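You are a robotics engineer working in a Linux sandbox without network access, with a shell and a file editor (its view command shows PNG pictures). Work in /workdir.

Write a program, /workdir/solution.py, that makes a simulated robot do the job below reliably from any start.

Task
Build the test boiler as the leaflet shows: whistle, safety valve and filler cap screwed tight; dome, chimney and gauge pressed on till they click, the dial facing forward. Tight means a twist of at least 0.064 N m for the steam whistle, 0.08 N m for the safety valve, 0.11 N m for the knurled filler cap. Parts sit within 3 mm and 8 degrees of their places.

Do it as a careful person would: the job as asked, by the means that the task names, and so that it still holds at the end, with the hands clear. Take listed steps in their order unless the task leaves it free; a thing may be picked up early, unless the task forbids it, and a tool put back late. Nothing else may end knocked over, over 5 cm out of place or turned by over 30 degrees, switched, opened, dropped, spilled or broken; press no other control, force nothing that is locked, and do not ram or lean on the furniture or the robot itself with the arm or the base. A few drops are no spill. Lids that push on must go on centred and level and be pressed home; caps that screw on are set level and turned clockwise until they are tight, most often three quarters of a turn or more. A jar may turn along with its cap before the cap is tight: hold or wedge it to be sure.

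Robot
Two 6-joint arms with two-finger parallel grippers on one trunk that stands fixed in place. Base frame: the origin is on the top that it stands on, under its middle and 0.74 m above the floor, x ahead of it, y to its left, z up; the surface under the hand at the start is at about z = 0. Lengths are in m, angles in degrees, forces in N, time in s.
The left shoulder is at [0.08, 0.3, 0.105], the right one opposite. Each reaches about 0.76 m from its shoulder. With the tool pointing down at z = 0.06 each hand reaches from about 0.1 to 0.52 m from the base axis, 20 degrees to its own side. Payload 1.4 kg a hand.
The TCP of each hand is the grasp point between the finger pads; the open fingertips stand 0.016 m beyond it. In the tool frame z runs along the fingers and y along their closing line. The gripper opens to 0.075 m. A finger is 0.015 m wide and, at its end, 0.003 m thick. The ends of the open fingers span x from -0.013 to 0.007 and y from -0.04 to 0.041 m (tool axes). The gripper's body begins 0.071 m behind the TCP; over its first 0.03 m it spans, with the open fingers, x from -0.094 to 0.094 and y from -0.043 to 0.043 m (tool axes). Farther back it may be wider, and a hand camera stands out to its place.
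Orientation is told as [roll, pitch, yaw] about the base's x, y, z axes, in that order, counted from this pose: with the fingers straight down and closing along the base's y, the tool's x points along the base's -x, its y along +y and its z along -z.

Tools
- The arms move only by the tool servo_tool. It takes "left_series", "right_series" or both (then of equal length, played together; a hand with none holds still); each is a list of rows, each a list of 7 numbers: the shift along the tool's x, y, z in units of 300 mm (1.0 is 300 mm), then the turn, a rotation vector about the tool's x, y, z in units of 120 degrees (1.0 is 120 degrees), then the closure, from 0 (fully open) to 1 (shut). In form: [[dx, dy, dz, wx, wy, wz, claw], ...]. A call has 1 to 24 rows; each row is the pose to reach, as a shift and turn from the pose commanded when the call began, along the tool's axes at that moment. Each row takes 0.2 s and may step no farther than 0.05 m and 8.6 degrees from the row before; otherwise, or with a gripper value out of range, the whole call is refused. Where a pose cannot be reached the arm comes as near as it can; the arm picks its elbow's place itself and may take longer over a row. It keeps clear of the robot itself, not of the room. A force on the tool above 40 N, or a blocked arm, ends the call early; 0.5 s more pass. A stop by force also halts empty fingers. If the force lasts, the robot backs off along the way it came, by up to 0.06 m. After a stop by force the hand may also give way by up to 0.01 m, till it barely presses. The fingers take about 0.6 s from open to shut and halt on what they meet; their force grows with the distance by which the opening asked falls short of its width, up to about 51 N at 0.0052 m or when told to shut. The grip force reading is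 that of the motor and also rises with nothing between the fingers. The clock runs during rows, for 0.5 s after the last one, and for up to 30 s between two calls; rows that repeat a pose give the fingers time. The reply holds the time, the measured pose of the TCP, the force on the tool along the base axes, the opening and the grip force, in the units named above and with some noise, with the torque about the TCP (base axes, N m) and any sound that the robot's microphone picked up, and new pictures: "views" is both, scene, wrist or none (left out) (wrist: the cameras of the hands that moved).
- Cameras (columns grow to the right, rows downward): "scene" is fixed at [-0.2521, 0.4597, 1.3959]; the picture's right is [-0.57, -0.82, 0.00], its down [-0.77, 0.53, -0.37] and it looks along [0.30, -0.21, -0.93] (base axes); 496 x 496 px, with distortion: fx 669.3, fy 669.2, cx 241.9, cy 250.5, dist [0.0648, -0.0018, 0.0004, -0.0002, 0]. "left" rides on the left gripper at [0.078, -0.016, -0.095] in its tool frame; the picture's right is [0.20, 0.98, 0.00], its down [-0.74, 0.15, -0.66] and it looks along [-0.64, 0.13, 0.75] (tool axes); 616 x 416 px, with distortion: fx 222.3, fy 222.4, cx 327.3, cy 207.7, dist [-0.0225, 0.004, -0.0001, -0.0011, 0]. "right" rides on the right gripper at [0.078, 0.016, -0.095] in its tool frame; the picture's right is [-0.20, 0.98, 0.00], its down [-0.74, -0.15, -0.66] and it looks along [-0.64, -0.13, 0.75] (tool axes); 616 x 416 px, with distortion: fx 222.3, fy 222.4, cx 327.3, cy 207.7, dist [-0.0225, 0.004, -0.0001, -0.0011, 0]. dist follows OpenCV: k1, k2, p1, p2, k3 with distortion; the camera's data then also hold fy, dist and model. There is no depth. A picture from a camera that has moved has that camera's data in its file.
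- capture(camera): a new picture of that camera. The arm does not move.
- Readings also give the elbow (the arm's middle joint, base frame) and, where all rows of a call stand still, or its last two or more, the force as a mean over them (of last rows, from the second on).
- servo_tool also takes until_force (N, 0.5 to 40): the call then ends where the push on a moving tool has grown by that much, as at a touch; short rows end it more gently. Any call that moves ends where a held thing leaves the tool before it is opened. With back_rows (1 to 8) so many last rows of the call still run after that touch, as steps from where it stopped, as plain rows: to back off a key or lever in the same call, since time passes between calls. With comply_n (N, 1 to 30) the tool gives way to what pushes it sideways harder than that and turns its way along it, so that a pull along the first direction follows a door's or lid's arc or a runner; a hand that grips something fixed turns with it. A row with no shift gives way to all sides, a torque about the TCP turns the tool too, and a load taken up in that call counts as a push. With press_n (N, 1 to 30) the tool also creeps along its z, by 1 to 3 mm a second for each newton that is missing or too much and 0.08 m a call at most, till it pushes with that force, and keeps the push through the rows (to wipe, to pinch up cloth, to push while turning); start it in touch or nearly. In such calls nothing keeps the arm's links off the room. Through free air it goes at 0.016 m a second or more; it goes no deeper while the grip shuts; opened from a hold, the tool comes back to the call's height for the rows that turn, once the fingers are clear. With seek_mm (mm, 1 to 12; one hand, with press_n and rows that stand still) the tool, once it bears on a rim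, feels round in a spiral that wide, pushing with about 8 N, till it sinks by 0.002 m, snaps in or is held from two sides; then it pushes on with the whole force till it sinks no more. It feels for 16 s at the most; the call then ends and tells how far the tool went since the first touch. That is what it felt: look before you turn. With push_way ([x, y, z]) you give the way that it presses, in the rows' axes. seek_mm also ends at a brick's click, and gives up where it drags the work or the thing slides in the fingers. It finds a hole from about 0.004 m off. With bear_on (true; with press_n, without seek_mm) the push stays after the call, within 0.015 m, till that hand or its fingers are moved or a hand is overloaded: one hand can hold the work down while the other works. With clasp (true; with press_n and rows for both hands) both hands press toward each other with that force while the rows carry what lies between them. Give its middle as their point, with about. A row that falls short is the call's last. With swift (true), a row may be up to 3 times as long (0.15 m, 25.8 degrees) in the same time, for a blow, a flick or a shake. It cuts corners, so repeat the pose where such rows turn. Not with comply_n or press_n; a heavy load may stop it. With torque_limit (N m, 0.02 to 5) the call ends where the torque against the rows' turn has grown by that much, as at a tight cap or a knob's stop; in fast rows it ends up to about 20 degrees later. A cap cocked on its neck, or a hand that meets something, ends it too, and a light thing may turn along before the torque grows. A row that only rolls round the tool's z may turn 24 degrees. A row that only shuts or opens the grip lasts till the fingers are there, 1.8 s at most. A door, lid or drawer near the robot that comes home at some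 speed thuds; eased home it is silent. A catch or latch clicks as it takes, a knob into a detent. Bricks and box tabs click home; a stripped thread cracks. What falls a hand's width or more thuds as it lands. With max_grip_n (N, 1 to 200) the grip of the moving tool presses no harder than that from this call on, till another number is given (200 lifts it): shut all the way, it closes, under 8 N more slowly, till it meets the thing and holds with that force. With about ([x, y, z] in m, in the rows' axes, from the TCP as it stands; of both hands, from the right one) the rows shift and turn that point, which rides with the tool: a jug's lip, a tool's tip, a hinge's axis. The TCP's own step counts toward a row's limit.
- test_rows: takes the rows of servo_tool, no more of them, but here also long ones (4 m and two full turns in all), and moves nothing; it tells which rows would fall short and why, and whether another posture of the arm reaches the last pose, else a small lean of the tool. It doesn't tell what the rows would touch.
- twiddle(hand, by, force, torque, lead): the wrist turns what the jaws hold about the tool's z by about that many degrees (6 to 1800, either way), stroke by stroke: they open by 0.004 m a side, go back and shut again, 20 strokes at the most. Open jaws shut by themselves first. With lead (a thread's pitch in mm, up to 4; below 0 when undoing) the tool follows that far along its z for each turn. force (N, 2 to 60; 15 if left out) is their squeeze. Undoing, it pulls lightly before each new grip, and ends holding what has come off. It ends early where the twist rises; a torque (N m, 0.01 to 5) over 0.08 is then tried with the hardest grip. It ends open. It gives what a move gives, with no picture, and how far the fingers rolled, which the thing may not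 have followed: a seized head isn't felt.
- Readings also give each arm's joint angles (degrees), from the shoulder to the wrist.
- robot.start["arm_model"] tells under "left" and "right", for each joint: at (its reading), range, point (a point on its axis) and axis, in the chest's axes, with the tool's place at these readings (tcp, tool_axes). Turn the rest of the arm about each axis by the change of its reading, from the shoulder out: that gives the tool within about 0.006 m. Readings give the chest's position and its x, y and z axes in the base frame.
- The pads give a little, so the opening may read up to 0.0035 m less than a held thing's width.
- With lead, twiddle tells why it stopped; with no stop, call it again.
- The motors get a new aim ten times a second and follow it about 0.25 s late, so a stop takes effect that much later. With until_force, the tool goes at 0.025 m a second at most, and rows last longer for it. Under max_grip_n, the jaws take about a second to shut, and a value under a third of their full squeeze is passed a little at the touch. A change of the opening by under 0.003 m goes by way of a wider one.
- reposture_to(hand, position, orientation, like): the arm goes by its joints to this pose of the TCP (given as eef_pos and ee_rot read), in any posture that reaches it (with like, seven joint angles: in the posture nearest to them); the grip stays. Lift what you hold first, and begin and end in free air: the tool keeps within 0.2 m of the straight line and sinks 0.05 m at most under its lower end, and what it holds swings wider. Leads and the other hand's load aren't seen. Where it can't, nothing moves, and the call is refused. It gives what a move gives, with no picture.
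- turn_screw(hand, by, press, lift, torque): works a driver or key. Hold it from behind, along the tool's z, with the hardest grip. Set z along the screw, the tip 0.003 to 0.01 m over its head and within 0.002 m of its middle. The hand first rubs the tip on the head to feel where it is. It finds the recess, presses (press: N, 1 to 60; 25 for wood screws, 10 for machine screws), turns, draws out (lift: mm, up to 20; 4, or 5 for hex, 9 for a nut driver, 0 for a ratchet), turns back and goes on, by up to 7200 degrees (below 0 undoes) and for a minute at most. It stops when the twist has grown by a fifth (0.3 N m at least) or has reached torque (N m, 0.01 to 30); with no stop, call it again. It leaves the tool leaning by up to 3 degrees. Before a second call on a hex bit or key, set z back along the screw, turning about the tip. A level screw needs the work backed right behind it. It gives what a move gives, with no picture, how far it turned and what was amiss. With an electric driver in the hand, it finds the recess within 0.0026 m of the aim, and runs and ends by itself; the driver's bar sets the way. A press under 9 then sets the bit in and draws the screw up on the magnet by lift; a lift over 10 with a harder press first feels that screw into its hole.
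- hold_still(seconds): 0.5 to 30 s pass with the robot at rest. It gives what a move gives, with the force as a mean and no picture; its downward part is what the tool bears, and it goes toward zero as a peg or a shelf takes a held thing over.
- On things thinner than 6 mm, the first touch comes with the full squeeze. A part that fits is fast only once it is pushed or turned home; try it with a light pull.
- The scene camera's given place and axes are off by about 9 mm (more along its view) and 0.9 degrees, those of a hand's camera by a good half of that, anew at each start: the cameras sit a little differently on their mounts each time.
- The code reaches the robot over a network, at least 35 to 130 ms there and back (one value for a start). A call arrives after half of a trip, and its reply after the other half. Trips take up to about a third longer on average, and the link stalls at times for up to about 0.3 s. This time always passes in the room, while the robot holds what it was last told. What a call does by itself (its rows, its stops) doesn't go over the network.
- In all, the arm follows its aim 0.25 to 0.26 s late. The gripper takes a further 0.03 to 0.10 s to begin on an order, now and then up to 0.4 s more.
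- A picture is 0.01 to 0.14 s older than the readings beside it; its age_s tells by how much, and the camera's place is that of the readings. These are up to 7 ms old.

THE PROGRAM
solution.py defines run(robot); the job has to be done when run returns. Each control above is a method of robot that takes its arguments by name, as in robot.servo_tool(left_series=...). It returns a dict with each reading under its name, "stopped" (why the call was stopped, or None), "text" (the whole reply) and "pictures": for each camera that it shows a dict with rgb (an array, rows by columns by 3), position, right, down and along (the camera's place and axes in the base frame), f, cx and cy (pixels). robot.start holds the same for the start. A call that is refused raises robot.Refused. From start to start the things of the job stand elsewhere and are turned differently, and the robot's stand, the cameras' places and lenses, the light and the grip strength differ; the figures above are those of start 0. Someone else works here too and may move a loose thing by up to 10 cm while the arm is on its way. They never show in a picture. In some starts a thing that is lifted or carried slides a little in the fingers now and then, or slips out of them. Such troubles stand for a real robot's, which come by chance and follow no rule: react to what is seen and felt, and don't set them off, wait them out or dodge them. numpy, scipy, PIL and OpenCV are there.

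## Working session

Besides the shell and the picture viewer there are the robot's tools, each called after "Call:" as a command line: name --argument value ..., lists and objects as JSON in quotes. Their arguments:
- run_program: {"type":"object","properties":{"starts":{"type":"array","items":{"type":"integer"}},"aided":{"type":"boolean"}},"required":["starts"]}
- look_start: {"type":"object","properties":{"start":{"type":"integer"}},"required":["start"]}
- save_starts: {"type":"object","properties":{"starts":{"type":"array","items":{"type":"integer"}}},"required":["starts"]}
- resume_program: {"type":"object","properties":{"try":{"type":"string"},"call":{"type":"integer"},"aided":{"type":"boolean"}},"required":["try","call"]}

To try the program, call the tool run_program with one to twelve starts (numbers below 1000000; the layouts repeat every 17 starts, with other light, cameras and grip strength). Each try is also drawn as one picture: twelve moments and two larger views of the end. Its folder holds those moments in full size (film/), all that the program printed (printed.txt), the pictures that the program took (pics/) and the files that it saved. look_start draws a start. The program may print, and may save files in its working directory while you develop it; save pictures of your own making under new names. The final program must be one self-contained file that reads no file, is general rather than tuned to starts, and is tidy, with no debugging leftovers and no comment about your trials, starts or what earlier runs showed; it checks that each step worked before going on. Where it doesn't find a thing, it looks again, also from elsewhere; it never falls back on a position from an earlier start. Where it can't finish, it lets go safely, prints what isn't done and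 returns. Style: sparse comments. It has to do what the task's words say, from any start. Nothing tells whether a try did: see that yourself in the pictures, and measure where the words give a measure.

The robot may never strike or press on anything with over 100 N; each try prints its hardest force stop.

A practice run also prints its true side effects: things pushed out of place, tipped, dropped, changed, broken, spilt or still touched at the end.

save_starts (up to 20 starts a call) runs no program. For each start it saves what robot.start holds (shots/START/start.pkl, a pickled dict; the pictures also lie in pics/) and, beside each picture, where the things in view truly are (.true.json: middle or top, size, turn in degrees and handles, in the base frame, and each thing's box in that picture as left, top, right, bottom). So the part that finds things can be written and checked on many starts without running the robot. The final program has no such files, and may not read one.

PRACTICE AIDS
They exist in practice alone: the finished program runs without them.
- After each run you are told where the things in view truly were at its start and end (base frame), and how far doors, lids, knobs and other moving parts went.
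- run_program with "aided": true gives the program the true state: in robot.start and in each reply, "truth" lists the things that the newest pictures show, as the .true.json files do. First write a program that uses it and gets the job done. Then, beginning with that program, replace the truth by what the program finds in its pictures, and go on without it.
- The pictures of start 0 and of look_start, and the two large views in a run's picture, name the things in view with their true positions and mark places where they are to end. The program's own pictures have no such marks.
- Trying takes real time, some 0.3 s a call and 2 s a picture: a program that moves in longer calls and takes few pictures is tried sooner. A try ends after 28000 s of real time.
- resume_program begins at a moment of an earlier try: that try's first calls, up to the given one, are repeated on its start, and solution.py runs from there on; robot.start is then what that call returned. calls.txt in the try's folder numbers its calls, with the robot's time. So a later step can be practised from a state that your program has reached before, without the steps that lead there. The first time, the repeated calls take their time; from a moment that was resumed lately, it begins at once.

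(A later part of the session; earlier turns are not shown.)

```bash
cd /workdir; cat src/e_space.py; cat dev/harness.py; cat dev/d.sh; cat dev/tight.py
```

```text
# ---------------------------------------------------------------- free space

PALM = np.vstack([skin([box('', (-94, 40), (-43, 43), (-71, -130)), box('', (40, 96), (-43, 43), (-78, -130))], 16),
                  skin([cone('', 60, (-160, -290), (-44, 0), sides=8)], 50)])
WAY_MARGIN = 16 * MM
SIDESTEPS = [twist(sign * step) for step in np.diag(spread((5, 2, 5), 3))[:5] for sign in (1, -1)]


class Space:
    """The room that a hand has, at one opening and with what it carries, among the things as they now stand.

    Without the thing that it grasps, the slot between the fingers counts as solid too, for they shut there.
    """

    def __init__(self, arm, gap, load=None, without=()):
        self.arm = arm
        self.cloud = np.vstack([skin(finger_solids(gap / MM), 7), PALM])
        if without:
            self.cloud = np.vstack([self.cloud, skin(finger_solids(0)[1:2], 7)])
        if load:
            self.cloud = np.vstack([self.cloud, apply(load.local, load.hull.points[::4])])
        self.blocks = [(t.hull, inv(t.pose)) for t in arm.world.things.values() if t is not load and t not in without]
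        self.rims = (20 if load else 5) * MM

    def room_at(self, T):
        cloud = apply(T, self.cloud)
        low = cloud[:, 2].min()
        room = min(max(low - self.rims, min(low, 5 * MM)), .04)
        for hull, back in self.blocks:
            points = apply(back, cloud)
            near = ((points > hull.bounds[0] - room) & (points < hull.bounds[1] + room)).all(1)
            if near.any():
                room = min(room, hull.distance(points[near]).min())
        return room

    def leg(self, a, b):
        step = between(self.arm.chain.forward(a)[0], self.arm.chain.forward(b)[0])
        count = int(max(norm(step[:3]) / .025, norm(step[3:]) / (6 * DEG), abs(b - a).max() / (6 * DEG))) + 1
        return [a + (b - a) * k / count for k in range(1, count + 1)]

    def passable(self, path, ends):
        """Near its ends a way may be as tight as they are; farther off it must keep the full margin."""
        for q in path:
            T = self.arm.bent(q, np.zeros(6))[0]
            far = [norm(T[:3, 3] - at) for at, _, _ in ends]
            if self.arm.own_room(q) < min(SELF_MARGIN, *(own + .05 * d - MM for d, (_, _, own) in zip(far, ends))):
                return False
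            if self.room_at(T) < min(WAY_MARGIN, *(room + .15 * d - MM for d, (_, room, _) in zip(far, ends))):
                return False
        return True

    def end(self, q):
        T = self.arm.bent(q, np.zeros(6))[0]
        return T[:3, 3], self.room_at(T), self.arm.own_room(q)

    def exit(self, start, q, wanted=20 * MM):
        """Tool poses that lead from a tight place out to free room, straight up if that will do, and the joints there."""
        least, own = min(self.room_at(start), 4 * MM) - MM, min(self.arm.own_room(q), SELF_MARGIN) - MM
        spare = min(SPARE, self.arm.spare(q) - .3 * DEG)
        queue, seen, best, best_room = [(0., 0, [start], q)], set(), ([start], q), -np.inf
        while queue and len(seen) < 600 and best_room < wanted:
            _, _, path, q = heapq.heappop(queue)
            T = path[-1]
            key = tuple((between(start, T) / spread((3, 1.5, 3), 2)).round())
            if key in seen:
                continue
            seen.add(key)
            room = self.room_at(T)
            q = self.arm.solve(T, q, np.zeros(6), spare) if room > least else None
            if q is None or self.arm.own_room(q) < own:
                continue
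            if room > best_room + .5 * MM:
                best, best_room = (path, q), room
            for k, U in enumerate([above(T, 5 * MM)] + [T @ step for step in SIDESTEPS]):
                aside = norm((U - start)[:2, 3]) + .06 * norm(between(start, U)[3:])
                heapq.heappush(queue, (.3 * aside - U[2, 3] - 2 * room, 20 * len(seen) + k, path + [U], q))
        return best

    def route(self, goal, straight=True):
        """A clear joint path from where the arm is, straight or by way of raised postures."""
        arm, start = self.arm, self.arm.q
        ends, known = [self.end(start), self.end(goal)], {}

        def clear(a, b):
            key = a.tobytes() + b.tobytes()
            if key not in known:
                known[key] = self.passable([a + (b - a) * t for t in fractions(2 * len(self.leg(a, b)))], ends)
            return known[key]

        def raised(t):
            middle = start + (goal - start) * t
            return [np.r_[middle[0], q[1:5], middle[5]] for q in arm.cruising]

        ways = [[]] * straight + [[v] for t in (0, .25, .5, .75, 1) for v in raised(t)]
        ways += [[v, w] for v in raised(0) for w in raised(1)]
        ways.sort(key=lambda way: norm(np.diff([start, *way, goal], axis=0) * [1, 1, 1, .6, .6, .3]).sum())
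        for way in ways:
            legs = list(zip([start, *way], [*way, goal]))
            if all(clear(a, b) for a, b in legs):
                path = [q for a, b in legs for q in self.leg(a, b) + [b]][:-1]
                if arm.allows(path):
                    return path
        raise Trouble(f'the {arm.name} arm finds no way to its goal')


def fractions(count):
    """Even steps from 0 to 1, in an order that meets an obstacle early."""
    return sorted(np.arange(1, count + 1) / count, key=lambda t: (t * count * .618034) % 1)


# ---- dev harness
import pickle, time, sys
np.set_printoptions(suppress=True,linewidth=200,precision=2)
NAMES={'ceramic burner':'burner','copper boiler barrel':'barrel','steam whistle':'whistle','safety valve':'valve','knurled filler cap':'cap','brass steam dome':'dome','black chimney':'chimney','pressure gauge':'gauge','boiler firebox':'firebox','boiler leaflet':'leaflet'}
def vec(v): return (np.asarray(v)/spread(1,1)).round(2)
def slim(r,dt):
    r=dict(r,real=dt)
    if r.get('pictures'): r['pictures']={k:dict(p,rgb=cv2.imencode('.jpg',p['rgb'],[cv2.IMWRITE_JPEG_QUALITY,97,cv2.IMWRITE_JPEG_SAMPLING_FACTOR,cv2.IMWRITE_JPEG_SAMPLING_FACTOR_444])[1]) for k,p in r['pictures'].items()}
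    return r
def fat(r):
    if r.get('pictures'): r=dict(r,pictures={k:dict(p,rgb=cv2.imdecode(p['rgb'],1) if p['rgb'].ndim<3 else p['rgb']) for k,p in r['pictures'].items()})
    return r
class Spy:
    def __init__(s,robot):
        s.robot=robot; s.start=robot.start; s.Refused=robot.Refused; s.n=0; s.log=[]; s.truth={}; s.note(robot.start); s.tag=''
    def note(s,r):
        for t in r.get('truth') or []:
            s.truth[NAMES.get(t['name'],t['name'])]=t
    def __getattr__(s,k):
        if k.startswith('__'): raise AttributeError(k)
        f=getattr(s.robot,k)
        def call(**kw):
            t0=time.time(); r=f(**kw); s.n+=1; s.note(r); s.log.append((k,kw,slim(r,time.time()-t0),s.tag)); return r
        return call
    def true(s,name):
        t=s.truth[name]; return shift(*t['centre'][:2],t['foot_top_z'][0])@turn(z=t['yaw']*DEG)
    def dump(s): pickle.dump((s.start,s.log),open('log.pkl','wb')); pickle.dump(SEEN,open('seen.pkl','wb'))
def overlay(arm,name=None,s=3,crop=None,gamma=.7):
    pic=arm.view.picture; view=inv(arm.camera.pose); items=[(t.shape,view@t.pose) for t in arm.world.things.values()]+[(arm.fingers(),inv(arm.camera.local))]
    im=cv2.resize((255*(pic.rgb[...,::-1]/255.)**gamma).astype(np.uint8),None,fx=s,fy=s,interpolation=cv2.INTER_CUBIC)
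    for k,(m,T) in enumerate(items):
        o=Outline(pic,m,T,items[:k]+items[k+1:])
        for p in ((o.pixels[::2]+.5)*s-.5).round().astype(int): im[p[1]:p[1]+1+(s>3),p[0]:p[0]+1+(s>3)]=(0,255,0)
    if crop: im=im[crop[2]*s:crop[3]*s,crop[0]*s:crop[1]*s]
    if name: cv2.imwrite(name+'.png',im)
    return im
def fs(fits): return ' '.join('[%.2f n%d s%.1f%s]'%(f.score,f.count,getattr(f,'surprise',-1),(' g%.2f'%f.gain if hasattr(f,'gain') else '')+(' JOLT' if f.jolted else '')+('' if f.good else ' BAD')) for f in fits)
def _pic_get(s): return dict({k:v for k,v in vars(s).items() if k not in('look','slopes','rgb','hidden')},rgb=cv2.imencode('.jpg',s.rgb,[cv2.IMWRITE_JPEG_QUALITY,95,cv2.IMWRITE_JPEG_SAMPLING_FACTOR,cv2.IMWRITE_JPEG_SAMPLING_FACTOR_444])[1],bits=np.packbits(s.hidden))
def _pic_set(s,d):
    if 'bits' in d:
        rgb=cv2.imdecode(d['rgb'],1); p=Picture(dict(rgb=rgb,f=1,cx=0,cy=0,position=(0,0,0),right=(1,0,0),down=(0,1,0),along=(0,0,1)))
        d=dict(d,rgb=rgb,look=p.look,slopes={},hidden=np.unpackbits(d['bits'])[:p.hidden.size].reshape(p.hidden.shape)>0); del d['bits']
    vars(s).update(d)
_pic_copy=lambda s:(lambda p:(vars(p).update(vars(s)),p)[1])(Picture.__new__(Picture))
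Picture.__getstate__,Picture.__setstate__,Picture.__copy__=_pic_get,_pic_set,_pic_copy
class _P(pickle.Pickler):
    def persistent_id(s,o): return 'spy' if isinstance(o,Spy) else None
class _U(pickle.Unpickler):
    def persistent_load(s,k): return s.spy
def _classes():
    import types
    m=sys.modules.setdefault('solmod',types.ModuleType('solmod'))
    for k,v in list(globals().items()):
        if isinstance(v,type) and v.__module__ in (globals().get('__name__'),'builtins','solmod') and v.__name__==k and k not in ('Spy','_P','_U','Fake','Rb','P','Playback'):
            v.__module__='solmod'; setattr(m,k,v)
def save(spy,state,name):
    flush()
    try: _classes(); _P(open(name+'.ck','wb')).dump((state,spy.n,spy.truth)); LINES.append('checkpoint %s call %d'%(name,spy.n))
    except Exception as e: LINES.append('no checkpoint %r'%e)
def load(spy,path):
    _classes(); u=_U(open(path,'rb')); u.spy=spy; state,spy.n,spy.truth=u.load(); return state
LINES=[]
def dbg(who,*a):
    arm=who if isinstance(who,Arm) else getattr(who,'arm',None)
    head='n%d t%.0f %s g%.1f F%s'%(arm.robot.n,arm.reply['time_s'],arm.name[0],arm.gap/MM,arm.force.round().astype(int)) if arm else ''
    LINES.append(' '.join(map(str,(head,)+a)))
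    if arm: arm.robot.tag=a[0]
def flush(): open('dbg.txt','w').write('\n'.join(LINES)+'\n')
def truly(rb,*ns): dbg(None,'TRUE',*['%s %s yaw %s tilt %s z %s |'%(n,rb.truth[n]['centre'],rb.truth[n]['yaw'],rb.truth[n]['tilt'],rb.truth[n]['foot_top_z']) for n in ns if n in rb.truth])
def aided_things(rb,job):
    w=job.world
    for n in SOLIDS:
        if n in rb.truth: w.things[n]=Thing(w,n,rb.true(n),spread((3,3,.2),(.05,.05,2)),ground='table' if n in('firebox','leaflet') else 'tray')
    job.works=[w.things['firebox']]
def aided_job(robot):
    rb=Spy(robot); job=Job(rb); aided_things(rb,job)
    return rb,job
def tru(s):
    rb=s.arm.robot; t=rb.truth.get(s.thing.name); b=rb.truth.get('firebox')
    if not t or not b: return ''
    B=shift(*b['centre'][:2],0)@turn(z=b['yaw']*DEG); seat=B@(PARTS[1].seat if s.part.base=='barrel' else EYE)@s.part.seat@turn(z=s.spin); mid=s.thing.shape.bounds.mean(0)
    est=apply(s.thing.pose,mid)
    if norm(est-apply(seat,mid))<.06: est=apply(seat@inv(s.seat()),est)
    return 'err%s tilt%d'%(((est-t['centre'])/MM).round(1),t['tilt'])
def extra(r):
    return [l for l in r['text'].split('\n') if not l.startswith(('left_','right_','chest','time_s','left joints','right joints','head pan','stops so far'))]
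def whereabouts(t,lie=None): return '%s%s yaw %d tilt %d'%('' if lie is None else 'L%d '%round(untwist(lie.T)[3]/DEG) if lie.fallen else 'U ',(apply(t.pose,t.shape.bounds.mean(0))/MM).round().astype(int),np.arctan2(t.pose[1,0],t.pose[0,0])/DEG,np.arccos(np.clip(t.pose[2,2],-1,1))/DEG)
TRACE=[]
SEEN=[]
_spot=World.spot
def _rec_spot(self,v,thing,*args,**kw):
    fit=_spot(self,v,thing,*args,**kw); camera=v.camera; view=inv(camera.pose); a=camera.parent
    if a is not None and hasattr(a.robot,'n'):
        SEEN.append(dict(n=a.robot.n,arm=a.name,name=thing.name,T=fit.T,score=fit.score,cam=camera.pose,local=camera.local,gap=a.gap,q=a.q,slack=a.slack,ground=thing.ground,swell=thing.swell.value,
            held=isinstance(thing.parent,Arm),poses={t.name:view@t.pose for t in self.things.values()},parents={t.name:t.parent and t.parent.name for t in self.things.values()}))
    return fit
World.spot=_rec_spot
#END HARNESS
#!/bin/bash
# d.sh RUN FROM_PATTERN TO_PATTERN [exclude]
sed -e 's/  */ /g; s/\[ /[/g' /workdir/runs/$1/dbg.txt | sed -n "/$2/,/$3/p" | grep -v -E "${4:-travelled|align|checkpoint}" | cut -c1-${W:-175}
import sys,re,glob
for f in sorted(glob.glob('/workdir/runs/%s_*/dbg.txt'%sys.argv[1])):
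    cur=None; D={}; sunk={}; dips={}
    for l in open(f):
        l=re.sub(r'\s+',' ',l).replace('[ ','[').replace(' ]',']')
        m=re.search(r'PLAN (\w+)',l)
        if m: cur=m.group(1)
        m=re.search(r' stroke (\d+) \[(\S+) (\S+) (\S+)\] (\S+) (\d)',l)
        if m: D.setdefault(cur,[]).append((int(m.group(1)),float(m.group(4))))
        if ' dipped ' in l: dips[cur]=dips.get(cur,0)+1
    print(f.split('/')[-2][4:],' | '.join('%s n%d %d° free%.2f end %s'%(k[:2],len(v),v[-1][0],sorted(x[1] for x in v[:5])[len(v[:5])//2],','.join('%.2f'%x[1] for x in v[-3:])) for k,v in D.items()),'dips',*dips.values())
```

```bash
cd /workdir; W=170 dev/d.sh 035_start109 'PLAN gauge' 'NEVER' 'travelled|checkpoint|sight|lead' | sed -n 1,200p | grep -E 'PLAN|press|dipped|true|TROUBLE|sounded|TRUE' | cut -c1-170 | head -90
```

```text
n539 t1212 r g28.9 F[0 0 -2] PLAN gauge [0. 0. 40.1 0. 180. 0. ] 0 relay
n562 t1250 r g30.3 F[0 0 -3] PLAN gauge [5.42 -1.91 38.48 111.07 -116.4 -40.43] 0 
n585 t1300 r g30.7 F[0 3 0] dipped [0. 0.] [-0.48 0.06 1.27 -2.83 3.22 0.03] [0.1532, -0.331, 0.0924] []
n586 t1300 r g30.7 F[0 3 0] true err[0. -0.8 -1.4] tilt5
n587 t1302 r g30.7 F[0 1 14] press [2.83 1.14 -2.75 -2.89 2.72 0.57] [0.07 -0.04 -0.02] []
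n588 t1304 r g30.7 F[1 0 22] press [2.96 1.05 -3.03 -3.07 2.85 0.49] [-0.1 -0.14 0. ] []
n598 t1326 r g30.7 F[0 0 1] dipped [0. 0.] [-0.39 0.36 0.51 -3.39 3.57 -0.16] [0.1537, -0.3311, 0.0916] []
n599 t1326 r g30.7 F[0 0 1] true err[0.5 -1. -1.2] tilt6
n600 t1328 r g30.7 F[0 -1 18] press [2.99 0.85 -2.94 -3.28 2.94 0.28] [0.07 -0.05 -0.01] []
n601 t1330 r g30.7 F[1 -1 22] press [3.31 0.73 -3.23 -3.36 3.06 0.09] [-0.12 -0.12 0. ] []
n611 t1354 r g30.7 F[-1 1 0] dipped [1.2 0. ] [-0.47 0.2 0.82 -3.43 3.39 -0.31] [0.1536, -0.331, 0.0919] []
n612 t1354 r g30.7 F[-1 1 0] true err[0.4 -0.9 -1.9] tilt6
n613 t1356 r g30.7 F[2 1 16] press [3.32 0.73 -3.05 -3.23 2.55 0.11] [0.05 -0.08 0.01] []
n614 t1358 r g30.7 F[1 1 23] press [3.42 0.68 -3.35 -3.33 2.56 0.11] [-0.09 -0.15 0.03] []
n624 t1381 r g30.7 F[0 -3 11] dipped [-1.2 0. ] [-2.15 -3.39 6.94 -4.46 4.66 -0. ] [0.1507, -0.3303, 0.098] []
n625 t1381 r g30.7 F[0 -3 11] true err[0.2 -0.7 -1.8] tilt7
n626 t1383 r g30.7 F[0 -1 20] press [0.84 -2.87 4.67 -4.24 4.02 0.45] [0.08 -0.04 -0.04] []
n627 t1385 r g30.7 F[1 -1 21] press [0.84 -2.78 4.48 -4.25 4.01 0.55] [0.07 -0.07 -0.02] []
n635 t1402 r g30.7 F[-1 -2 8] dipped [0. 1.2] [-2.32 -1.01 6.61 -3.92 4.01 -0.13] [0.1528, -0.3297, 0.0977] []
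n636 t1402 r g30.7 F[-1 -2 8] true err[0.4 -0.2 -2.1] tilt6
n637 t1404 r g30.7 F[1 -2 19] press [1.05 -0.32 4.45 -3.79 3.39 0.12] [0.05 0.02 -0.04] []
n638 t1406 r g30.7 F[1 0 21] press [0.81 -0.13 4.37 -3.79 3.47 0.32] [0.02 -0.04 0. ] []
n646 t1424 r g30.7 F[0 -2 8] dipped [0. -1.2] [0.55 -0.97 6.3 -3.09 3.38 0.08] [0.1523, -0.332, 0.0976] []
n647 t1424 r g30.7 F[0 -2 8] true err[0.1 -0.9 -1.4] tilt5
n648 t1426 r g30.7 F[1 4 12] press [3.11 0.52 -2.99 -2.85 3.05 0.46] [0. -0.1 -0.01] []
n649 t1428 r g30.7 F[1 1 19] press [3.25 0.56 -3.38 -2.84 3.15 0.37] [-0.01 -0.06 0.01] []
n655 t1439 r g30.7 F[0 -3 7] dipped [2.28 0.72] [-1.81 0.97 6.24 -3.93 4.11 -0.29] [0.1548, -0.3303, 0.0972] []
n656 t1439 r g30.7 F[0 -3 7] true err[0.3 -0.8 -1.5] tilt6
n657 t1441 r g30.7 F[2 3 10] press [2.95 0.77 -2.53 -4.25 3.34 0.34] [0.11 -0.01 -0.09] []
n658 t1443 r g30.7 F[1 1 19] press [2.99 0.72 -2.92 -4.34 3.44 0.45] [-0.06 -0.12 -0.02] []
n664 t1455 r g30.7 F[1 -2 9] dipped [-2.28 -0.72] [0.58 -2.01 6.13 -3.12 3.4 -0.09] [0.1512, -0.3321, 0.0974] []
n665 t1455 r g30.7 F[1 -2 9] true err[0.1 -0.9 -2.5] tilt5
n666 t1457 r g30.7 F[1 -1 20] press [3.39 -1.1 4.1 -3.09 2.89 0.37] [0.1 -0.09 -0.03] []
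n667 t1459 r g30.7 F[1 -2 20] press [3.4 -0.84 4.01 -3. 2.88 0.37] [0.1 -0.07 -0.04] []
n673 t1470 r g30.7 F[0 0 1] dipped [0.72 -2.28] [0.74 0.2 5.44 -3.57 3.93 0.23] [0.1537, -0.3323, 0.0965] []
n674 t1470 r g30.7 F[0 0 1] true err[0.4 -0.3 -2.3] tilt6
n675 t1472 r g30.7 F[0 2 12] press [3.27 1. -2.96 -3.61 3.65 0.51] [0.15 0.01 -0.04] []
n676 t1474 r g30.7 F[2 0 17] press [3.17 1. -3.36 -3.61 3.65 0.61] [0.04 -0.03 -0.01] []
n686 t1497 r g30.7 F[1 -2 10] dipped [-0.72 2.28] [-3.9 -2.3 6.59 -3.38 3.63 0.19] [0.1512, -0.3276, 0.0979] []
n687 t1497 r g30.7 F[1 -2 10] true err[-0.1 -0.5 -2.1] tilt6
n688 t1499 r g30.7 F[1 -1 21] press [-0.74 -1.62 4.55 -3.26 3.02 0.54] [0.03 -0.06 0.01] []
n689 t1501 r g30.7 F[1 -1 23] press [-0.79 -1.52 4.46 -3.26 3.1 0.64] [0. -0.09 -0.03] []
n697 t1518 r g30.7 F[0 1 2] dipped [1.8 -1.68] [0.59 0.17 5.33 -3.18 3.54 -0.09] [0.1534, -0.332, 0.0965] []
n698 t1518 r g30.7 F[0 1 2] true err[0.3 -1. -1.4] tilt6
n699 t1520 r g30.7 F[0 2 12] press [3.1 0.7 -2.79 -3.14 3.12 0.38] [0.12 0.01 -0.02] []
n700 t1522 r g30.7 F[1 0 20] press [2.94 0.64 -3.18 -3.23 3.22 0.48] [0. -0.09 0.02] []
n708 t1540 r g30.7 F[0 -2 8] dipped [-1.8 1.68] [-2.91 -2.25 6.46 -3.09 3.24 0. ] [0.1509, -0.3284, 0.0978] []
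n709 t1540 r g30.7 F[0 -2 8] true err[-0.2 -0.3 -2.2] tilt5
n710 t1542 r g30.7 F[1 -1 19] press [0.33 -1.78 4.43 -3.15 2.82 0.46] [0.04 -0.1 0. ] []
n711 t1544 r g30.7 F[1 -2 24] press [0.57 -1.82 4.25 -3.24 2.93 0.37] [-0.09 -0.13 0. ] []
n713 t1546 r g30.7 F[1 -1 -3] TROUBLE the gauge does not click
n725 t1571 r g49.1 F[-1 2 0] PLAN gauge [4.47 -0. 39.15 114.04 -114.04 -24.24] 0 
n748 t1613 r g30.6 F[0 1 0] dipped [0. 0.] [-1.13 -0.38 1.28 -3.31 2.34 0.24] [0.1543, -0.3286, 0.0931] []
n749 t1613 r g30.6 F[0 1 0] true err[-0.2 0.2 -2.4] tilt4
n750 t1615 r g30.6 F[0 1 17] press [1.94 1.34 -3.5 -3.24 2.02 0.55] [0. -0.17 0.01] ['snap']
n751 t1617 r g30.6 F[0 2 18] press [1.94 1.08 -3.8 -3.33 2.02 0.65] [-0.04 -0.26 0.03] ['snap']
 TRUE gauge [0.155, -0.323, 0.075] yaw -90.0 tilt 0 z [0.052, 0.097] | firebox [0.185, -0.205, 0.03] yaw -90.0 tilt 0 z [0.0, 0.06] |
```

```bash
cd /workdir; for r in 033_start95 033_start96 033_start97 033_start100 033_start107; do echo == $r; W=150 dev/d.sh $r 'PLAN gauge' 'NEVER' 'travelled|checkpoint|sight|lead' | grep -E 'PLAN|press|true|TROUBLE|TRUE' | cut -c1-150 | tail -12; done
```

```text
== 033_start95
n604 t1324 r g29.1 F[-1 0 -2] PLAN gauge [0. 0. 40.1 0. 180. 0. ] 0 relay
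n629 t1369 r g30.1 F[0 0 -2] PLAN gauge [4.47 -0. 39.15 114.04 -114.04 -24.24] 0 
n658 t1427 r g30.7 F[-1 0 0] true err[-0.2 0.4 -1.7] tilt4
n659 t1429 r g30.7 F[0 2 15] press [2.81 0.67 -3.45 -2.56 1.58 0.27] [-0.11 -0.16 -0.02] ['snap']
n660 t1431 r g30.7 F[-1 2 17] press [2.91 0.47 -3.56 -2.56 1.58 0.26] [-0.11 -0.18 -0.06] ['snap']
 TRUE gauge [0.155, -0.323, 0.075] yaw -90.0 tilt 0 z [0.052, 0.097] | firebox [0.185, -0.205, 0.03] yaw -90.0 tilt 0 z [0.0, 0.06] |
== 033_start96
n654 t1399 r g29.0 F[-1 -3 -3] PLAN gauge [5.42 -1.91 38.48 111.07 -116.4 -40.43] 0 
n688 t1473 r g30.5 F[0 -2 8] true err[-0.1 0.3 -1.2] tilt3
n689 t1476 r g30.5 F[2 -2 18] press [4.03 -2.12 4.38 -2.52 1.45 0.34] [0.11 -0.08 -0.03] []
n690 t1478 r g30.5 F[2 -1 18] press [4.13 -2.5 4.44 -2.61 1.45 0.34] [0.13 -0.04 -0.05] []
n691 t1479 r g30.5 F[0 0 2] TROUBLE the right arm cannot reach its goal
n706 t1515 r g48.7 F[-1 2 -1] PLAN gauge [3.4 -0. 39.56 117.56 -117.56 -18.62] 0 
n735 t1574 r g30.5 F[0 -1 0] true err[-0.7 1. -1.7] tilt4
n736 t1576 r g30.5 F[0 1 14] press [1.91 -0. -2.02 -3.07 1.35 0.56] [-0.07 -0.18 0.06] ['snap']
n737 t1578 r g30.5 F[0 2 17] press [2.36 -0.21 -2.23 -3.07 1.34 0.55] [-0.15 -0.17 0.06] ['snap']
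 TRUE gauge [0.155, -0.323, 0.075] yaw -90.0 tilt 0 z [0.052, 0.097] | firebox [0.185, -0.205, 0.03] yaw -90.0 tilt 0 z [0.0, 0.06] |
== 033_start97
n575 t1231 r g29.0 F[0 -2 -2] PLAN gauge [4.41 -1.91 39. 115.46 -119.84 -35.3 ] 0 
n609 t1306 r g30.3 F[0 1 0] true err[-0.4 0.5 -0.9] tilt4
n610 t1309 r g30.3 F[0 0 15] press [1.6 -0.06 -1.88 -2.71 2.03 0.41] [-0.05 -0.16 -0.07] ['snap']
n611 t1311 r g30.6 F[2 1 20] press [2.12 -0.24 -2.08 -2.71 2.03 0.21] [-0.06 -0.13 -0.03] ['snap']
 TRUE gauge [0.155, -0.323, 0.075] yaw -90.0 tilt 0 z [0.052, 0.097] | firebox [0.185, -0.205, 0.03] yaw -90.0 tilt 0 z [0.0, 0.06] |
== 033_start100
n572 t1258 r g29.0 F[0 -2 -2] PLAN gauge [4.41 -1.91 39. 115.46 -119.84 -35.3 ] 0 
n608 t1333 r g30.7 F[0 0 0] true err[0. 0.1 -1.8] tilt5
n609 t1335 r g30.7 F[0 -1 17] press [1.67 1.3 -2.53 -2.85 2.42 0.47] [0.02 -0.1 -0.02] ['snap']
n610 t1337 r g30.7 F[0 0 20] press [1.67 1.31 -2.72 -2.84 2.43 0.47] [-0.05 -0.13 -0.04] ['snap']
 TRUE gauge [0.155, -0.323, 0.075] yaw -90.0 tilt 0 z [0.052, 0.097] | firebox [0.185, -0.205, 0.03] yaw -90.0 tilt 0 z [0.0, 0.06] |
== 033_start107
n568 t1202 r g29.0 F[0 0 -3] PLAN gauge [4.47 -0. 39.15 114.04 -114.04 -24.24] 0 
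n598 t1264 r g30.5 F[0 0 2] true err[0.1 -0.4 -1.7] tilt4
n599 t1267 r g30.5 F[1 0 16] press [2.28 0.88 -2.92 -3.09 1.97 0.31] [0.04 -0.07 -0.05] ['snap']
n600 t1269 r g30.5 F[0 0 17] press [1.98 0.84 -3.32 -3.1 1.96 0.41] [-0.01 -0.08 -0.07] ['snap']
 TRUE gauge [0.155, -0.323, 0.075] yaw -90.0 tilt 0 z [0.052, 0.097] | firebox [0.185, -0.205, 0.03] yaw -90.0 tilt 0 z [0.0, 0.06] |
```

```bash
cd /workdir; cat src/a_shapes.py
```

```text
"""Builds the test boiler: burner, barrel, three screwed and three pressed fittings.

Known shapes are fitted to the edges in the hand cameras' pictures. One Kalman filter holds the places of all
things together with the errors of the arms, and the joints' friction is fed forward for fine moves.
"""
import copy
import heapq
import re
from collections import namedtuple
from contextlib import contextmanager, suppress
from functools import lru_cache
from itertools import combinations_with_replacement, product

import cv2
import numpy as np
from scipy.spatial.transform import Rotation

MM = 1e-3
DEG = np.pi / 180
ANY = np.inf
EYE = np.eye(4)
DOWN = np.diag([-1., 1., -1., 1.])


class Hopeless(Exception):
    """The job cannot be finished."""


class Trouble(Exception):
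    """A step has gone wrong and may be tried again."""


class Stopped(Trouble):
    pass


class Slipped(Trouble):
    pass


# ---------------------------------------------------------------- poses

def pose(R, p=(0, 0, 0)):
    T = np.eye(4)
    T[:3, :3], T[:3, 3] = R, p
    return T


def twist(v):
    return pose(cv2.Rodrigues(np.array(v[3:], float))[0], v[:3])


def untwist(T):
    return np.r_[T[:3, 3], Rotation.from_matrix(T[:3, :3]).as_rotvec()]


def shift(x=0., y=0., z=0.):
    return pose(np.eye(3), (x, y, z))


def turn(x=0., y=0., z=0.):
    return twist([0, 0, 0, x, y, z])


def inv(T):
    return pose(T[:3, :3].T, -T[:3, :3].T @ T[:3, 3])


def apply(T, X):
    return np.asarray(X) @ T[:3, :3].T + T[:3, 3]


def between(A, B):
    return untwist(inv(A) @ B)


def adjoint(T):
    R = T[:3, :3]
    return np.block([[R, np.cross(T[:3, 3], R.T).T], [np.zeros((3, 3)), R]])


def heading(T):
    return np.arctan2(-T[0, 1], T[1, 1])


def wrap(angle, period=2 * np.pi):
    return (angle + period / 2) % period - period / 2


def norm(v):
    return np.linalg.norm(v, axis=-1)


def unit(v):
    return v / np.maximum(norm(v), 1e-12)[..., None]


def spread(shifts, turns):
    """Six standard deviations from millimetres and degrees."""
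    return np.r_[np.broadcast_to(shifts, 3) * MM, np.broadcast_to(turns, 3) * DEG]


# ---------------------------------------------------------------- shapes, in millimetres

def box(stuff, xs, ys, zs):
    ring = np.array([[xs[i], ys[j]] for i, j in ((0, 0), (1, 0), (1, 1), (0, 1))], float)
    return (stuff, *(np.c_[ring, [z] * 4] for z in zs))


def cone(stuff, radii, ends, at=(0, 0), axis=2, sides=24):
    a = np.arange(sides) * 2 * np.pi / sides
    ring = np.c_[np.cos(a), np.sin(a)] * (1 + 3.3 / sides ** 2 if sides > 6 else 1)
    rings = (np.c_[ring * r + at, [h] * sides] for r, h in zip(np.broadcast_to(radii, 2), ends))
    return (stuff, *(np.roll(r, axis + 1, 1) for r in rings))


def nut(flats, height):
    return cone('brass', flats / np.sqrt(3), (0, height), sides=6)


class Shape:
    """A union of convex prisms, with points sampled along their edges."""

    def __init__(self, solids, counts=None):
        parts, self.counts = [], []
        for k, (_, a, b) in enumerate(solids):
            n, a, b = len(a), a * MM, b * MM
            a1, b1, i = np.roll(a, -1, 0), np.roll(b, -1, 0), np.arange(n)
            normals = unit(np.vstack([np.cross(b1 - a, b - a1), np.cross(a, a1).sum(0), np.cross(b, b1).sum(0)]))
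            on = np.vstack([(a + a1 + b + b1) / 4, a.mean(0), b.mean(0)])
            normals *= np.sign(((on - on[-2:].mean(0)) * normals).sum(1))[:, None]
            start, run = np.vstack([a, b, a]), np.vstack([a1 - a, b1 - b, b - a])
            count = counts[k] if counts else np.maximum(1, np.round(norm(run) / MM)).astype(int)
            self.counts.append(count)
            e = np.repeat(np.arange(3 * n), count)
            step = run[e] / count[e, None]
            place = np.arange(len(e)) - (np.cumsum(count) - count)[e] + .5
            faces = np.c_[np.r_[i, i, i], np.r_[[n] * n, [n + 1] * n, (i - 1) % n]]
            parts.append((normals, (normals * on).sum(1), start[e] + step * place[:, None], step, normals[faces[e]]))
        self.normals, self.offsets, self.points, self.steps, self.flanks = map(np.concatenate, zip(*parts))
        self.pieces, sizes = [p[2] for p in parts], [len(p[0]) for p in parts]
        self.first = np.cumsum(sizes) - sizes
        self.stuff = np.repeat([STUFFS.index(s[0]) for s in solids], sizes)
        self.sharp = (self.flanks[:, 0] * self.flanks[:, 1]).sum(1) < .85
        self.bounds = np.array([self.points.min(0) - MM, self.points.max(0) + MM])

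    def cast(self, eye, rays):
        """Depth and face at which each ray enters the shape; depth 9 for a miss."""
        depth, face = np.full(len(rays), 9.), np.zeros(len(rays), int)
        slabs = (self.bounds - eye)[:, None] / (rays + 1e-12)
        near = slabs.min(0).max(1) < slabs.max(0).min(1)
        if near.any():
            slope = (rays[near] @ self.normals.T + 1e-12).astype(np.float32)
            t = (self.offsets - self.normals @ eye).astype(np.float32) / slope
            entries = np.where(slope < 0, t, np.float32(-9))
            enter = np.maximum.reduceat(entries, self.first, 1)
            leave = np.minimum.reduceat(np.where(slope > 0, t, np.float32(9)), self.first, 1)
            enter[(enter > leave) | (enter < 0)] = 9
            depth[near] = least = enter.min(1)
            face[near] = (entries == least[:, None]).argmax(1)
        return depth, face

    def distance(self, points):
        """Lower bound of the distance of each point from the shape."""
        return np.maximum.reduceat(points @ self.normals.T - self.offsets, self.first, 1).min(1)


# Brightness, redness and yellowness of each material.
LOOKS = dict(black=(.75, 0, 0), wood=(1.15, .45, .1), table=(1.65, .17, .22), tray=(1.75, .02, .05),
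             copper=(1.3, .55, .3), brass=(1.45, .2, .55), steel=(1.5, .02, .03), red=(1.2, 1., .05),
             white=(1.9, .02, .04), gloss=(1.65, .12, .36), finger=(.9, .03, .03))
STUFFS = list(LOOKS)
COLOURS = np.array(list(LOOKS.values()))

WORKS_X, POST_AT, PLATE_Z, CRADLE_Z = -10., (119., -30.15), 12., 36.
AXIS_Z, BUSH_Z, COLLAR_Z = 36., 67., 52.
# Place along the barrel, radius and length of the stud, and radius of its bush.
STUDS = dict(chimney=(-86, 8., 9, 13.9), whistle=(-44, 2.8, 8, 8.85), dome=(0, 10.5, 9, 14.55), valve=(44, 3.75, 8, 8.85),
             cap=(86, 4.75, 8, 8.85))


def coarse(stuff, a, b):
    """The same solid with eight sides at most, grown to hold it."""
    if len(a) < 16:
        return stuff, a, b
    return (stuff, *(ring.mean(0) + 1.07 * (ring[::len(ring) // 8] - ring.mean(0)) for ring in (a, b)))


def skin(solids, pitch):
    """Points spread over the sides of the solids, in metres."""
    points = []
    for _, a, b in solids:
        for t in np.linspace(0, 1, int(norm(b - a).max() / pitch) + 2):
            ring = a + t * (b - a)
            for p, q in zip(ring, np.roll(ring, -1, 0)):
                points += list(np.linspace(p, q, int(norm(q - p) / pitch) + 1, endpoint=False))
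    return np.array(points) * MM


def firebox_solids():
    solids = [box('wood', (-135, 135), (-51.7, 51.7), (0, PLATE_Z))]
    for s in (-1, 1):
        for xs, ys, zs in (((52.6, 89.4), (-26, 26), (PLATE_Z, CRADLE_Z)), ((86.5, 89.4), (-26, 26), (CRADLE_Z, 42.5)),
                           ((52.6, 89.4), (23, 26), (CRADLE_Z, 42.5)), ((52.6, 89.4), (-26, -23), (CRADLE_Z, 42.5)),
                           ((-52.6, 52.6), (16, 26), (PLATE_Z, 16.3)), ((27.7, 30.8), (-16, 16), (PLATE_Z, 16.3))):
            solids.append(box('black', WORKS_X + s * np.array(xs), s * np.array(ys), zs))
    return solids + [cone('brass', 8.8, (PLATE_Z, 15.6), POST_AT), cone('copper', 3, (15.6, 48), POST_AT, sides=16),
                     cone('brass', 7.8, (48, 51.8), POST_AT), cone('brass', 3.45, (51.8, 58.3), POST_AT),
                     cone('brass', (3.45, 2.4), (58.3, 60), POST_AT)]


def barrel_solids():
    shell = [('copper', 27.85, (-62.1, 102)), ('copper', (27.85, 25), (102, 105)), ('black', 27.6, (-104, -66.1))]
    shell += [('brass', 28.2, (x - 2, x + 2)) for x in (-64.1, -22, 22, 66)]
    solids = [cone(*ring, at=(0, AXIS_Z), axis=0, sides=40) for ring in shell]
    solids.append(box('black', (-85.2, 85.2), (-21.3, 21.3), (0, 17)))
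    for name, (x, radius, length, bush) in STUDS.items():
        stud, bevel = ('copper', 1.5) if radius > 6 else ('brass', .7)
        top = BUSH_Z + length
        solids += [cone('black' if name == 'chimney' else 'brass', bush, (57, BUSH_Z), (x, 0)),
                   cone(stud, radius, (BUSH_Z, top - 2.6), (x, 0)), cone(stud, (radius, radius - bevel), (top - 2.6, top), (x, 0))]
    return solids


def finger_solids(gap):
    sections = ((16, 5.4, -5.7, 0, 3), (-10.9, 6.2, -28.5, .6, 7), (-53.9, 6.3, -67.3, 3.5, 24.5))
    solids = []
    for s in (-1, 1):
        rings = [box('', (back, front), (s * (gap / 2 + inner), s * (gap / 2 + outer)), (z,))[1]
                 for z, front, back, inner, outer in sections]
        solids += [('finger', a, b) for a, b in zip(rings, rings[1:])]
    return solids


SOLIDS = dict(
    leaflet=[('white', *(np.array([[x, -96, 0], [x, 96, 0], [x, 38, 265]], float) for x in (-210, 210)))],
    firebox=firebox_solids(),
    barrel=barrel_solids(),
    burner=[box('brass', (-27, 27), (-15, 15), (0, 15.3)), box('white', (-25.5, 25.5), (-13.3, 13.3), (15.3, 16)),
            box('gloss', (-26.8, 26.8), (-14.8, 14.8), (-.02, 0)),
            *(cone('black', .7, (16, 16.02), (5 * i, 5 * j - 7.5), sides=8) for i in range(-4, 5) for j in range(4))],
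    whistle=[nut(13.8, 10), cone('brass', 2.9, (10, 14.4), sides=12), cone('steel', 6, (14.4, 35.3)),
             cone('steel', (6, 2.95), (35.3, 38.6))],
    valve=[nut(15.7, 9.5), cone('brass', 6.9, (9.5, 15.4)), cone('black', 4.5, (15.4, 27), sides=12),
           cone('red', 6.9, (27, 31.3))],
    cap=[nut(18.4, 9.3), cone('brass', 10.65, (9.3, 18.5))],
    dome=[cone('brass', 14.75, (0, 15.7)), cone('brass', (14.75, 14.3), (15.7, 18.9)), cone('brass', (14.3, 6.95), (18.9, 27.8))],
    chimney=[cone('black', 13.95, (0, .5)), cone('black', (13.95, 10.75), (.5, 2.7)), cone('black', 10.75, (2.7, 63.4)),
             cone('copper', (11, 14), (63.4, 71.8)), cone('black', 8, (71.8, 71.82))],
    gauge=[nut(15.7, 10.3), cone('brass', 2.7, (10.3, 15), sides=12), cone('brass', 15.6, (-5.8, 5.7), (29.1, 0), axis=1),
           cone('white', 15, (-6, -5.8), (29.1, 0), axis=1)])
SHAPES = {name: Shape(solids) for name, solids in SOLIDS.items()}
HULLS = {name: Shape([coarse(*s) for s in solids if norm(s[2] - s[1]).max() > .5]) for name, solids in SOLIDS.items()}


@lru_cache(None)
def rolled(name, roll):
    """The shape of a thing that lies rolled by this angle about its x, and the thing's pose in that shape's frame."""
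    points = apply(turn(x=roll * DEG), SHAPES[name].points)
    T = shift(*(points.min(0) + points.max(0))[:2] / -2, -points[:, 2].min()) @ turn(x=roll * DEG)
    solids = [solid for solid in SOLIDS[name] if np.ptp(solid[1], axis=0).max() > 2]
    return Shape([(stuff, *(apply(T, ring * MM) / MM for ring in rings)) for stuff, *rings in solids]), T
```

```bash
cd /workdir; cat dev/drops.py; cat dev/lost.py; cat dev/lost_eval.py; cat dev/lost_build.py; ls -la runs/035_start124 runs/035_start132 | head -40
```

```text
# ---- dev: open the fingers on purpose during a carry, then exercise the recovery
ARMED={}
_ga=Spy.__getattr__
def _dropping(s,k):
    f=_ga(s,k)
    if k!='servo_tool': return f
    def call(**kw):
        arm=ARMED.get('arm')
        if arm is None or not arm.load or not arm.load.steady: return f(**kw)
        key=arm.name+'_series'; rows=kw[key]
        if ARMED['rows']>=len(rows): ARMED['rows']-=len(rows); return f(**kw)
        n=min(ARMED['rows'],20); ARMED.clear(); claw=max(0.,1-(arm.held+.012)/FULL_GAP)
        rows=(rows+rows[-1:]*3)[:n+3]; rows=rows[:n]+[r[:6]+[claw] for r in rows[n:]]
        f(**{key:rows}); r=dict(f(**{key:[[0.]*6+[claw]]*2})); r['stopped']='the held thing left the tool'; return r
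    return call
Spy.__getattr__=_dropping
def told(rb,name):
    t=rb.truth[name]; return '%s yaw %s tilt %s z %s'%((np.array(t['centre'])/MM).round().astype(int),t['yaw'],t['tilt'],t['foot_top_z'])
_run=run
def run(robot):
    if abs(np.array([robot.start['left_eef_pos'],robot.start['right_eef_pos']])-[[0.4008, 0.2921, 0.1246], [0.0673, -0.5704, 0.1197]]).max()<.0004: return _run(robot)
    robot=Spy(robot); job=Job(robot); job.survey(); rng=np.random.default_rng(int(abs(job.arms[0].camera.local[0,3])*1e9))
    parts=[PARTS[k] for k in (0,int(rng.integers(2,8)),1)]
    for part in parts:
        thing=job.things[part.name]
        try:
            plan=part.foot and choose(job.arms,part,thing.pose,job.works[0].pose@part.seat) or choose(job.arms,part,thing.pose,thing.pose); job.step=Step(job,part,plan,None); arm=plan.arm
            ARMED.update(arm=arm,rows=int(rng.integers(12,22))); dbg(arm,'DROPTEST',part.name,ARMED['rows'])
            try:
                job.step.fetch()
                for reach in (.2,.25,.3,.35):
                    q=arm.posture(arm.stance(bearing(arm,job.works[0].pose),reach,.17,15*DEG))
                    if q is not None and Space(arm,arm.gap,arm.load).end(q)[1]>.02: job.travel(arm,q); break
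                ARMED['rows']=0; arm.send([arm.aim]*3)
            except Slipped: job.drop()
            job.leave(arm); save(robot,(job,None),part.name+'_dropped')
            try: job.recover()
            finally: dbg(arm,'FOUND',part.name,'lost' if thing.lost else whereabouts(thing),'TRUE',told(robot,part.name)); print(LINES[-1])
            for k in range(6):
                if not thing.fallen: break
                try:
                    job.step=s=job.plan(part); a=thing.pose@s.grasp; g=s.stopover@s.grasp
                    dbg(s,'RIGHT',part.name,'lean %d>%d roll %d'%(np.arccos(-a[2,2])/DEG,np.arccos(-g[2,2])/DEG,np.arctan2(s.stopover[2,1],s.stopover[2,2])/DEG))
                    s.carry_out()
                except Trouble as trouble:
                    print(trouble); dbg(job.working,'TROUBLE',trouble)
                    if isinstance(trouble,Slipped): job.drop()
                    job.recover()
                dbg(job.working,'NOW',part.name,whereabouts(thing),'TRUE',told(robot,part.name)); print(LINES[-1])
        except Exception as e:
            print('FAILED',part.name,repr(e)); dbg(None,'FAILED',part.name,repr(e),__import__('traceback').format_exc()[-400:] if not isinstance(e,(Trouble,Hopeless)) else '')
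            ARMED.clear(); arm=job.working
            if arm.load: job.drop()
            thing.forget(shift(*robot.truth[part.name]['centre'][:2],.004),spread(1,1)); thing.lost=False
        flush()
    job.finish(); robot.dump(); flush()
exec(open('/workdir/dev/sv.py').read())
import glob,os
def cases(prefix='034'):
    out=[]
    for d in sorted(glob.glob(f'/workdir/runs/{prefix}_*')):
        L=open(d+'/dbg.txt').read().split('\n'); n0=None
        for l in L:
            m=re.match(r'checkpoint (\w+)_dropped call (\d+)',l)
            if m: name,n0=m[1],int(m[2])
            m=re.match(r'n(\d+) .* FOUND (\w+) .*TRUE \[(.*?)\] yaw (\S+) tilt (\d+)',l)
            if m and n0: out.append((os.path.basename(d),name,n0,int(m[1]),np.array(m[3].split(),float)*MM,float(m[4]),int(m[5]))); n0=None
    return out
def setting(run,name,n0,n1):
    st,log,S=runlog(run); spy=Spy(Fake(st)); job,_=load(spy,f'/workdir/runs/{run}/{name}_dropped.ck'); w=job.world; views=[]; last={}; r0=None
    for n,(k,kw,r,tag) in enumerate(log,1):
        if k=='servo_tool': r0=r
        if k=='capture' and n0<n<=n1:
            arm=job.arms[kw['camera']=='right']; arm.read(r0); pic=picture(run,n)
            shoulder, elbow, _ = arm.chain.rods(arm.q)[1]
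            upright = Rotation.align_vectors([elbow - shoulder], [(0, 0, 1)])[0].as_matrix()
            pic.hide_grey(UPPER_ARM, inv(arm.camera.pose) @ pose(upright, shoulder))
            arm.view=View(arm.camera,pic,[(arm.fingers(),inv(arm.camera.local))]); arm.view.n=n; views.append(arm.view)
            if len(views)>1: w.spot(views[-1],job.works[0])
    return job,views
def crops(views,at,half=45,s=3):
    out=[]
    for v in views:
        with v.recalled(): X=apply(inv(v.camera.pose),at)
        u=v.picture.project(X).round().astype(int); im=np.pad(v.picture.rgb[...,::-1]//(1+v.picture.hidden[...,None]).astype(np.uint8),((300,300),(300,300),(0,0)))
        if X[2]<.02 or not(-30<u[0]<646 and -30<u[1]<335): out.append(np.zeros((2*half*s,2*half*s,3),np.uint8)); continue
        out.append(cv2.resize(im[u[1]+300-half:u[1]+300+half,u[0]+300-half:u[0]+300+half],None,fx=s,fy=s,interpolation=cv2.INTER_CUBIC))
    return out
__name__='x'; exec(open('/tmp/l4.py').read())
for i in map(int,sys.argv[1:]):
    c=C[i]; job,new,old=build(c); w=job.world; th=job.things[c[1]]; th.jolt=None; th.ground='tray'; th.lost=True; w.backdrops=old
    true=c[4] if c[4] is not None else np.array([.154,.027,.02]); t=time.time(); LINES.clear(); m=min(len(new),4)
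    ok=w.find(th,new[:m],around(th,.12+.025*max(m,3)),4,0.); ev=lambda l:float(l.split('ev ')[1].split()[0]); ls=sorted(LINES,key=ev)[::-1]
    far=[l for l in ls if norm(np.array(re.search(r'\[(.*?)\]',l)[1].split(),float)*MM-true)>.03]
    print(i,c[0][-3:],c[1],'n%d'%m,ok and 'off %.0f tilt %.0f'%(norm((th.middle-true)[:2])/MM,np.arccos(th.pose[2,2])/DEG),'true tilt',c[6],'ev',ls and ev(ls[0]),'far',far and ev(far[0]),'%.0fs'%(time.time()-t),flush=True)
exec(open('/workdir/dev/lost.py').read())
C=cases()+[('033_start109','burner',47,66,None,0,117)]
def olds(run):
    st,log,S=runlog(run); rb=Spy(Fake(st)); out=[]
    n1=int(re.search(r'n(\d+) \S+ \S+ \S+ F\[.*?\] (DROPTEST|PLAN)',open(f'/workdir/runs/{run}/dbg.txt').read())[1])
    return n1
def build(c):
    run,name,n0,n1=c[:4]; st,log,S=runlog(run); spy=Spy(Fake(st))
    job,_=load(spy,f'/workdir/runs/{run}/'+('surveyed' if run[:3]=='033' else name+'_dropped')+'.ck'); w=job.world; new,old=[],[]; ns=olds(run)
    for t in w.things.values(): t.shape=SHAPES[t.name]
    for n,(k,kw,r,tag) in enumerate(log,1):
        if k=='servo_tool': r0=r
        if k=='capture' and (n0<n<=n1 or n<ns):
            arm=job.arms[kw['camera']=='right']; arm.read(r0); pic=picture(run,n)
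            shoulder, elbow, _ = arm.chain.rods(arm.q)[1]
            pic.hide_grey(UPPER_ARM, inv(arm.camera.pose) @ pose(Rotation.align_vectors([elbow - shoulder], [(0, 0, 1)])[0].as_matrix(), shoulder))
            v=arm.view=View(arm.camera,pic,[(arm.fingers(),inv(arm.camera.local))]); v.n=n
            if n<ns: v.picture=pic.without([(SHAPES[k],inv(arm.camera.pose)@T) for k,T in job.homes.items()]+v.extras); old.append(v)
            else:
                new.append(v)
                if len(new)>1: w.spot(v,job.works[0])
    return job,new,old
def measure(w,view,th):
    fit=w.match(view,th); return fit,(fit.merit,fit.shown,tint(view.picture,th.shape,fit.T,view.scenery(th)) if fit.count else 0,fit.count)
def candidates(c,m):
    job,new,old=build(c); w=job.world; th=job.things[c[1]]; th.jolt=None; th.ground='tray'; th.lost=True; views=new[:m]; place=th.pose[:3,3]
    allowed=around(th,.3); before=w.snapshot(); th.forget(shift(9),np.zeros(6))
    lies=[Lie(th)]+[Lie(th,r) for r in ROLLS[th.name]]; leads=w.leads(th,lies,views,allowed); tried=[]; out=[]
    for rate,lie,lead,seen,T in leads:
        if sum(l is lie for l,_ in tried)>=4 or any(l is lie and alike(lie,T,o) for l,o in tried): continue
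        tried.append((lie,T))
        for yaw in (0,np.pi) if lie.period>np.pi else (0,):
            w.restore(before); S=seen@turn(z=yaw)@lie.T; rec=[]; tilt=10 if lie.fallen else .1
            for view in [lead]+[v for v in views if v is not lead]:
                with view.recalled():
                    if view is lead:
                        th.forget(view.camera.pose@S,np.zeros(6)); th.loosen(spread((200,200,4),(tilt,tilt,90 if lie.period else 3)),lie.pivot)
                        w.assume(view.camera,th,S@lie.pivot,spread((4,4,ANY),(ANY,ANY,6)),lie.pivot)
                    fit,x=measure(w,view,th); rec.append((views.index(view),)+x)
                    if fit.good and fit.merit>.2: w.accept(view.camera,th,fit)
                    elif view is lead: break
            else:
                o=[]
                for view in old:
                    with view.recalled(): o.append(measure(w,view,th)[1])
                out.append(dict(rate=rate,rank=sum(l is lie for l,_ in tried),lie=round(untwist(lie.T)[3]/DEG) if lie.fallen else None,T=th.pose,mid=th.middle,new=rec,old=o,overlap=w.overlap(th),d=norm((th.middle-place)[:2])))
    return out
if __name__=='__main__':
  k=int(sys.argv[1])
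  for i,c in enumerate(C):
    if i%2==k:
        t=time.time(); pickle.dump((c,candidates(c,4)),open(f'/tmp/cand_{i}.pkl','wb')); print(i,c[:2],round(time.time()-t),flush=True)
runs/035_start124:
total 42100
drwxr-xr-x  4 agent agent     4096 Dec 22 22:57 .
drwxr-xr-x 93 agent agent     4096 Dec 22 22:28 ..
-rw-r--r--  1 agent agent 10098503 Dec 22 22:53 barrel_dropped.ck
-rw-r--r--  1 agent agent 10100641 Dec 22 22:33 burner_dropped.ck
-rw-r--r--  1 agent agent     5292 Jan  1  1970 calls.txt
-rw-r--r--  1 agent agent    55198 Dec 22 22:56 dbg.txt
drwxr-xr-x  2 agent agent     4096 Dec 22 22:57 film
-rw-r--r--  1 agent agent  1027151 Jan  1  1970 film.png
-rw-r--r--  1 agent agent 11427493 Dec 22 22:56 log.pkl
drwxr-xr-x  2 agent agent     4096 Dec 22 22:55 pics
-rw-r--r--  1 agent agent     1335 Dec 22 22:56 printed.txt
-rw-r--r--  1 agent agent   152249 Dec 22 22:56 seen.pkl
-rw-r--r--  1 agent agent   119896 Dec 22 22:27 solution.py
-rw-r--r--  1 agent agent 10087959 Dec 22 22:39 whistle_dropped.ck

runs/035_start132:
total 29456
drwxr-xr-x  4 agent agent     4096 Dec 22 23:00 .
drwxr-xr-x 93 agent agent     4096 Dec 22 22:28 ..
-rw-r--r--  1 agent agent 10297066 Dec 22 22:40 barrel_dropped.ck
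-rw-r--r--  1 agent agent 10118314 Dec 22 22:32 burner_dropped.ck
-rw-r--r--  1 agent agent     3470 Jan  1  1970 calls.txt
-rw-r--r--  1 agent agent    36451 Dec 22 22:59 dbg.txt
drwxr-xr-x  2 agent agent     4096 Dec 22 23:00 film
-rw-r--r--  1 agent agent  1176051 Jan  1  1970 film.png
-rw-r--r--  1 agent agent  8293905 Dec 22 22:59 log.pkl
drwxr-xr-x  2 agent agent     4096 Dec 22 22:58 pics
-rw-r--r--  1 agent agent      480 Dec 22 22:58 printed.txt
-rw-r--r--  1 agent agent    83623 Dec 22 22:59 seen.pkl
-rw-r--r--  1 agent agent   119896 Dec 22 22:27 solution.py
```

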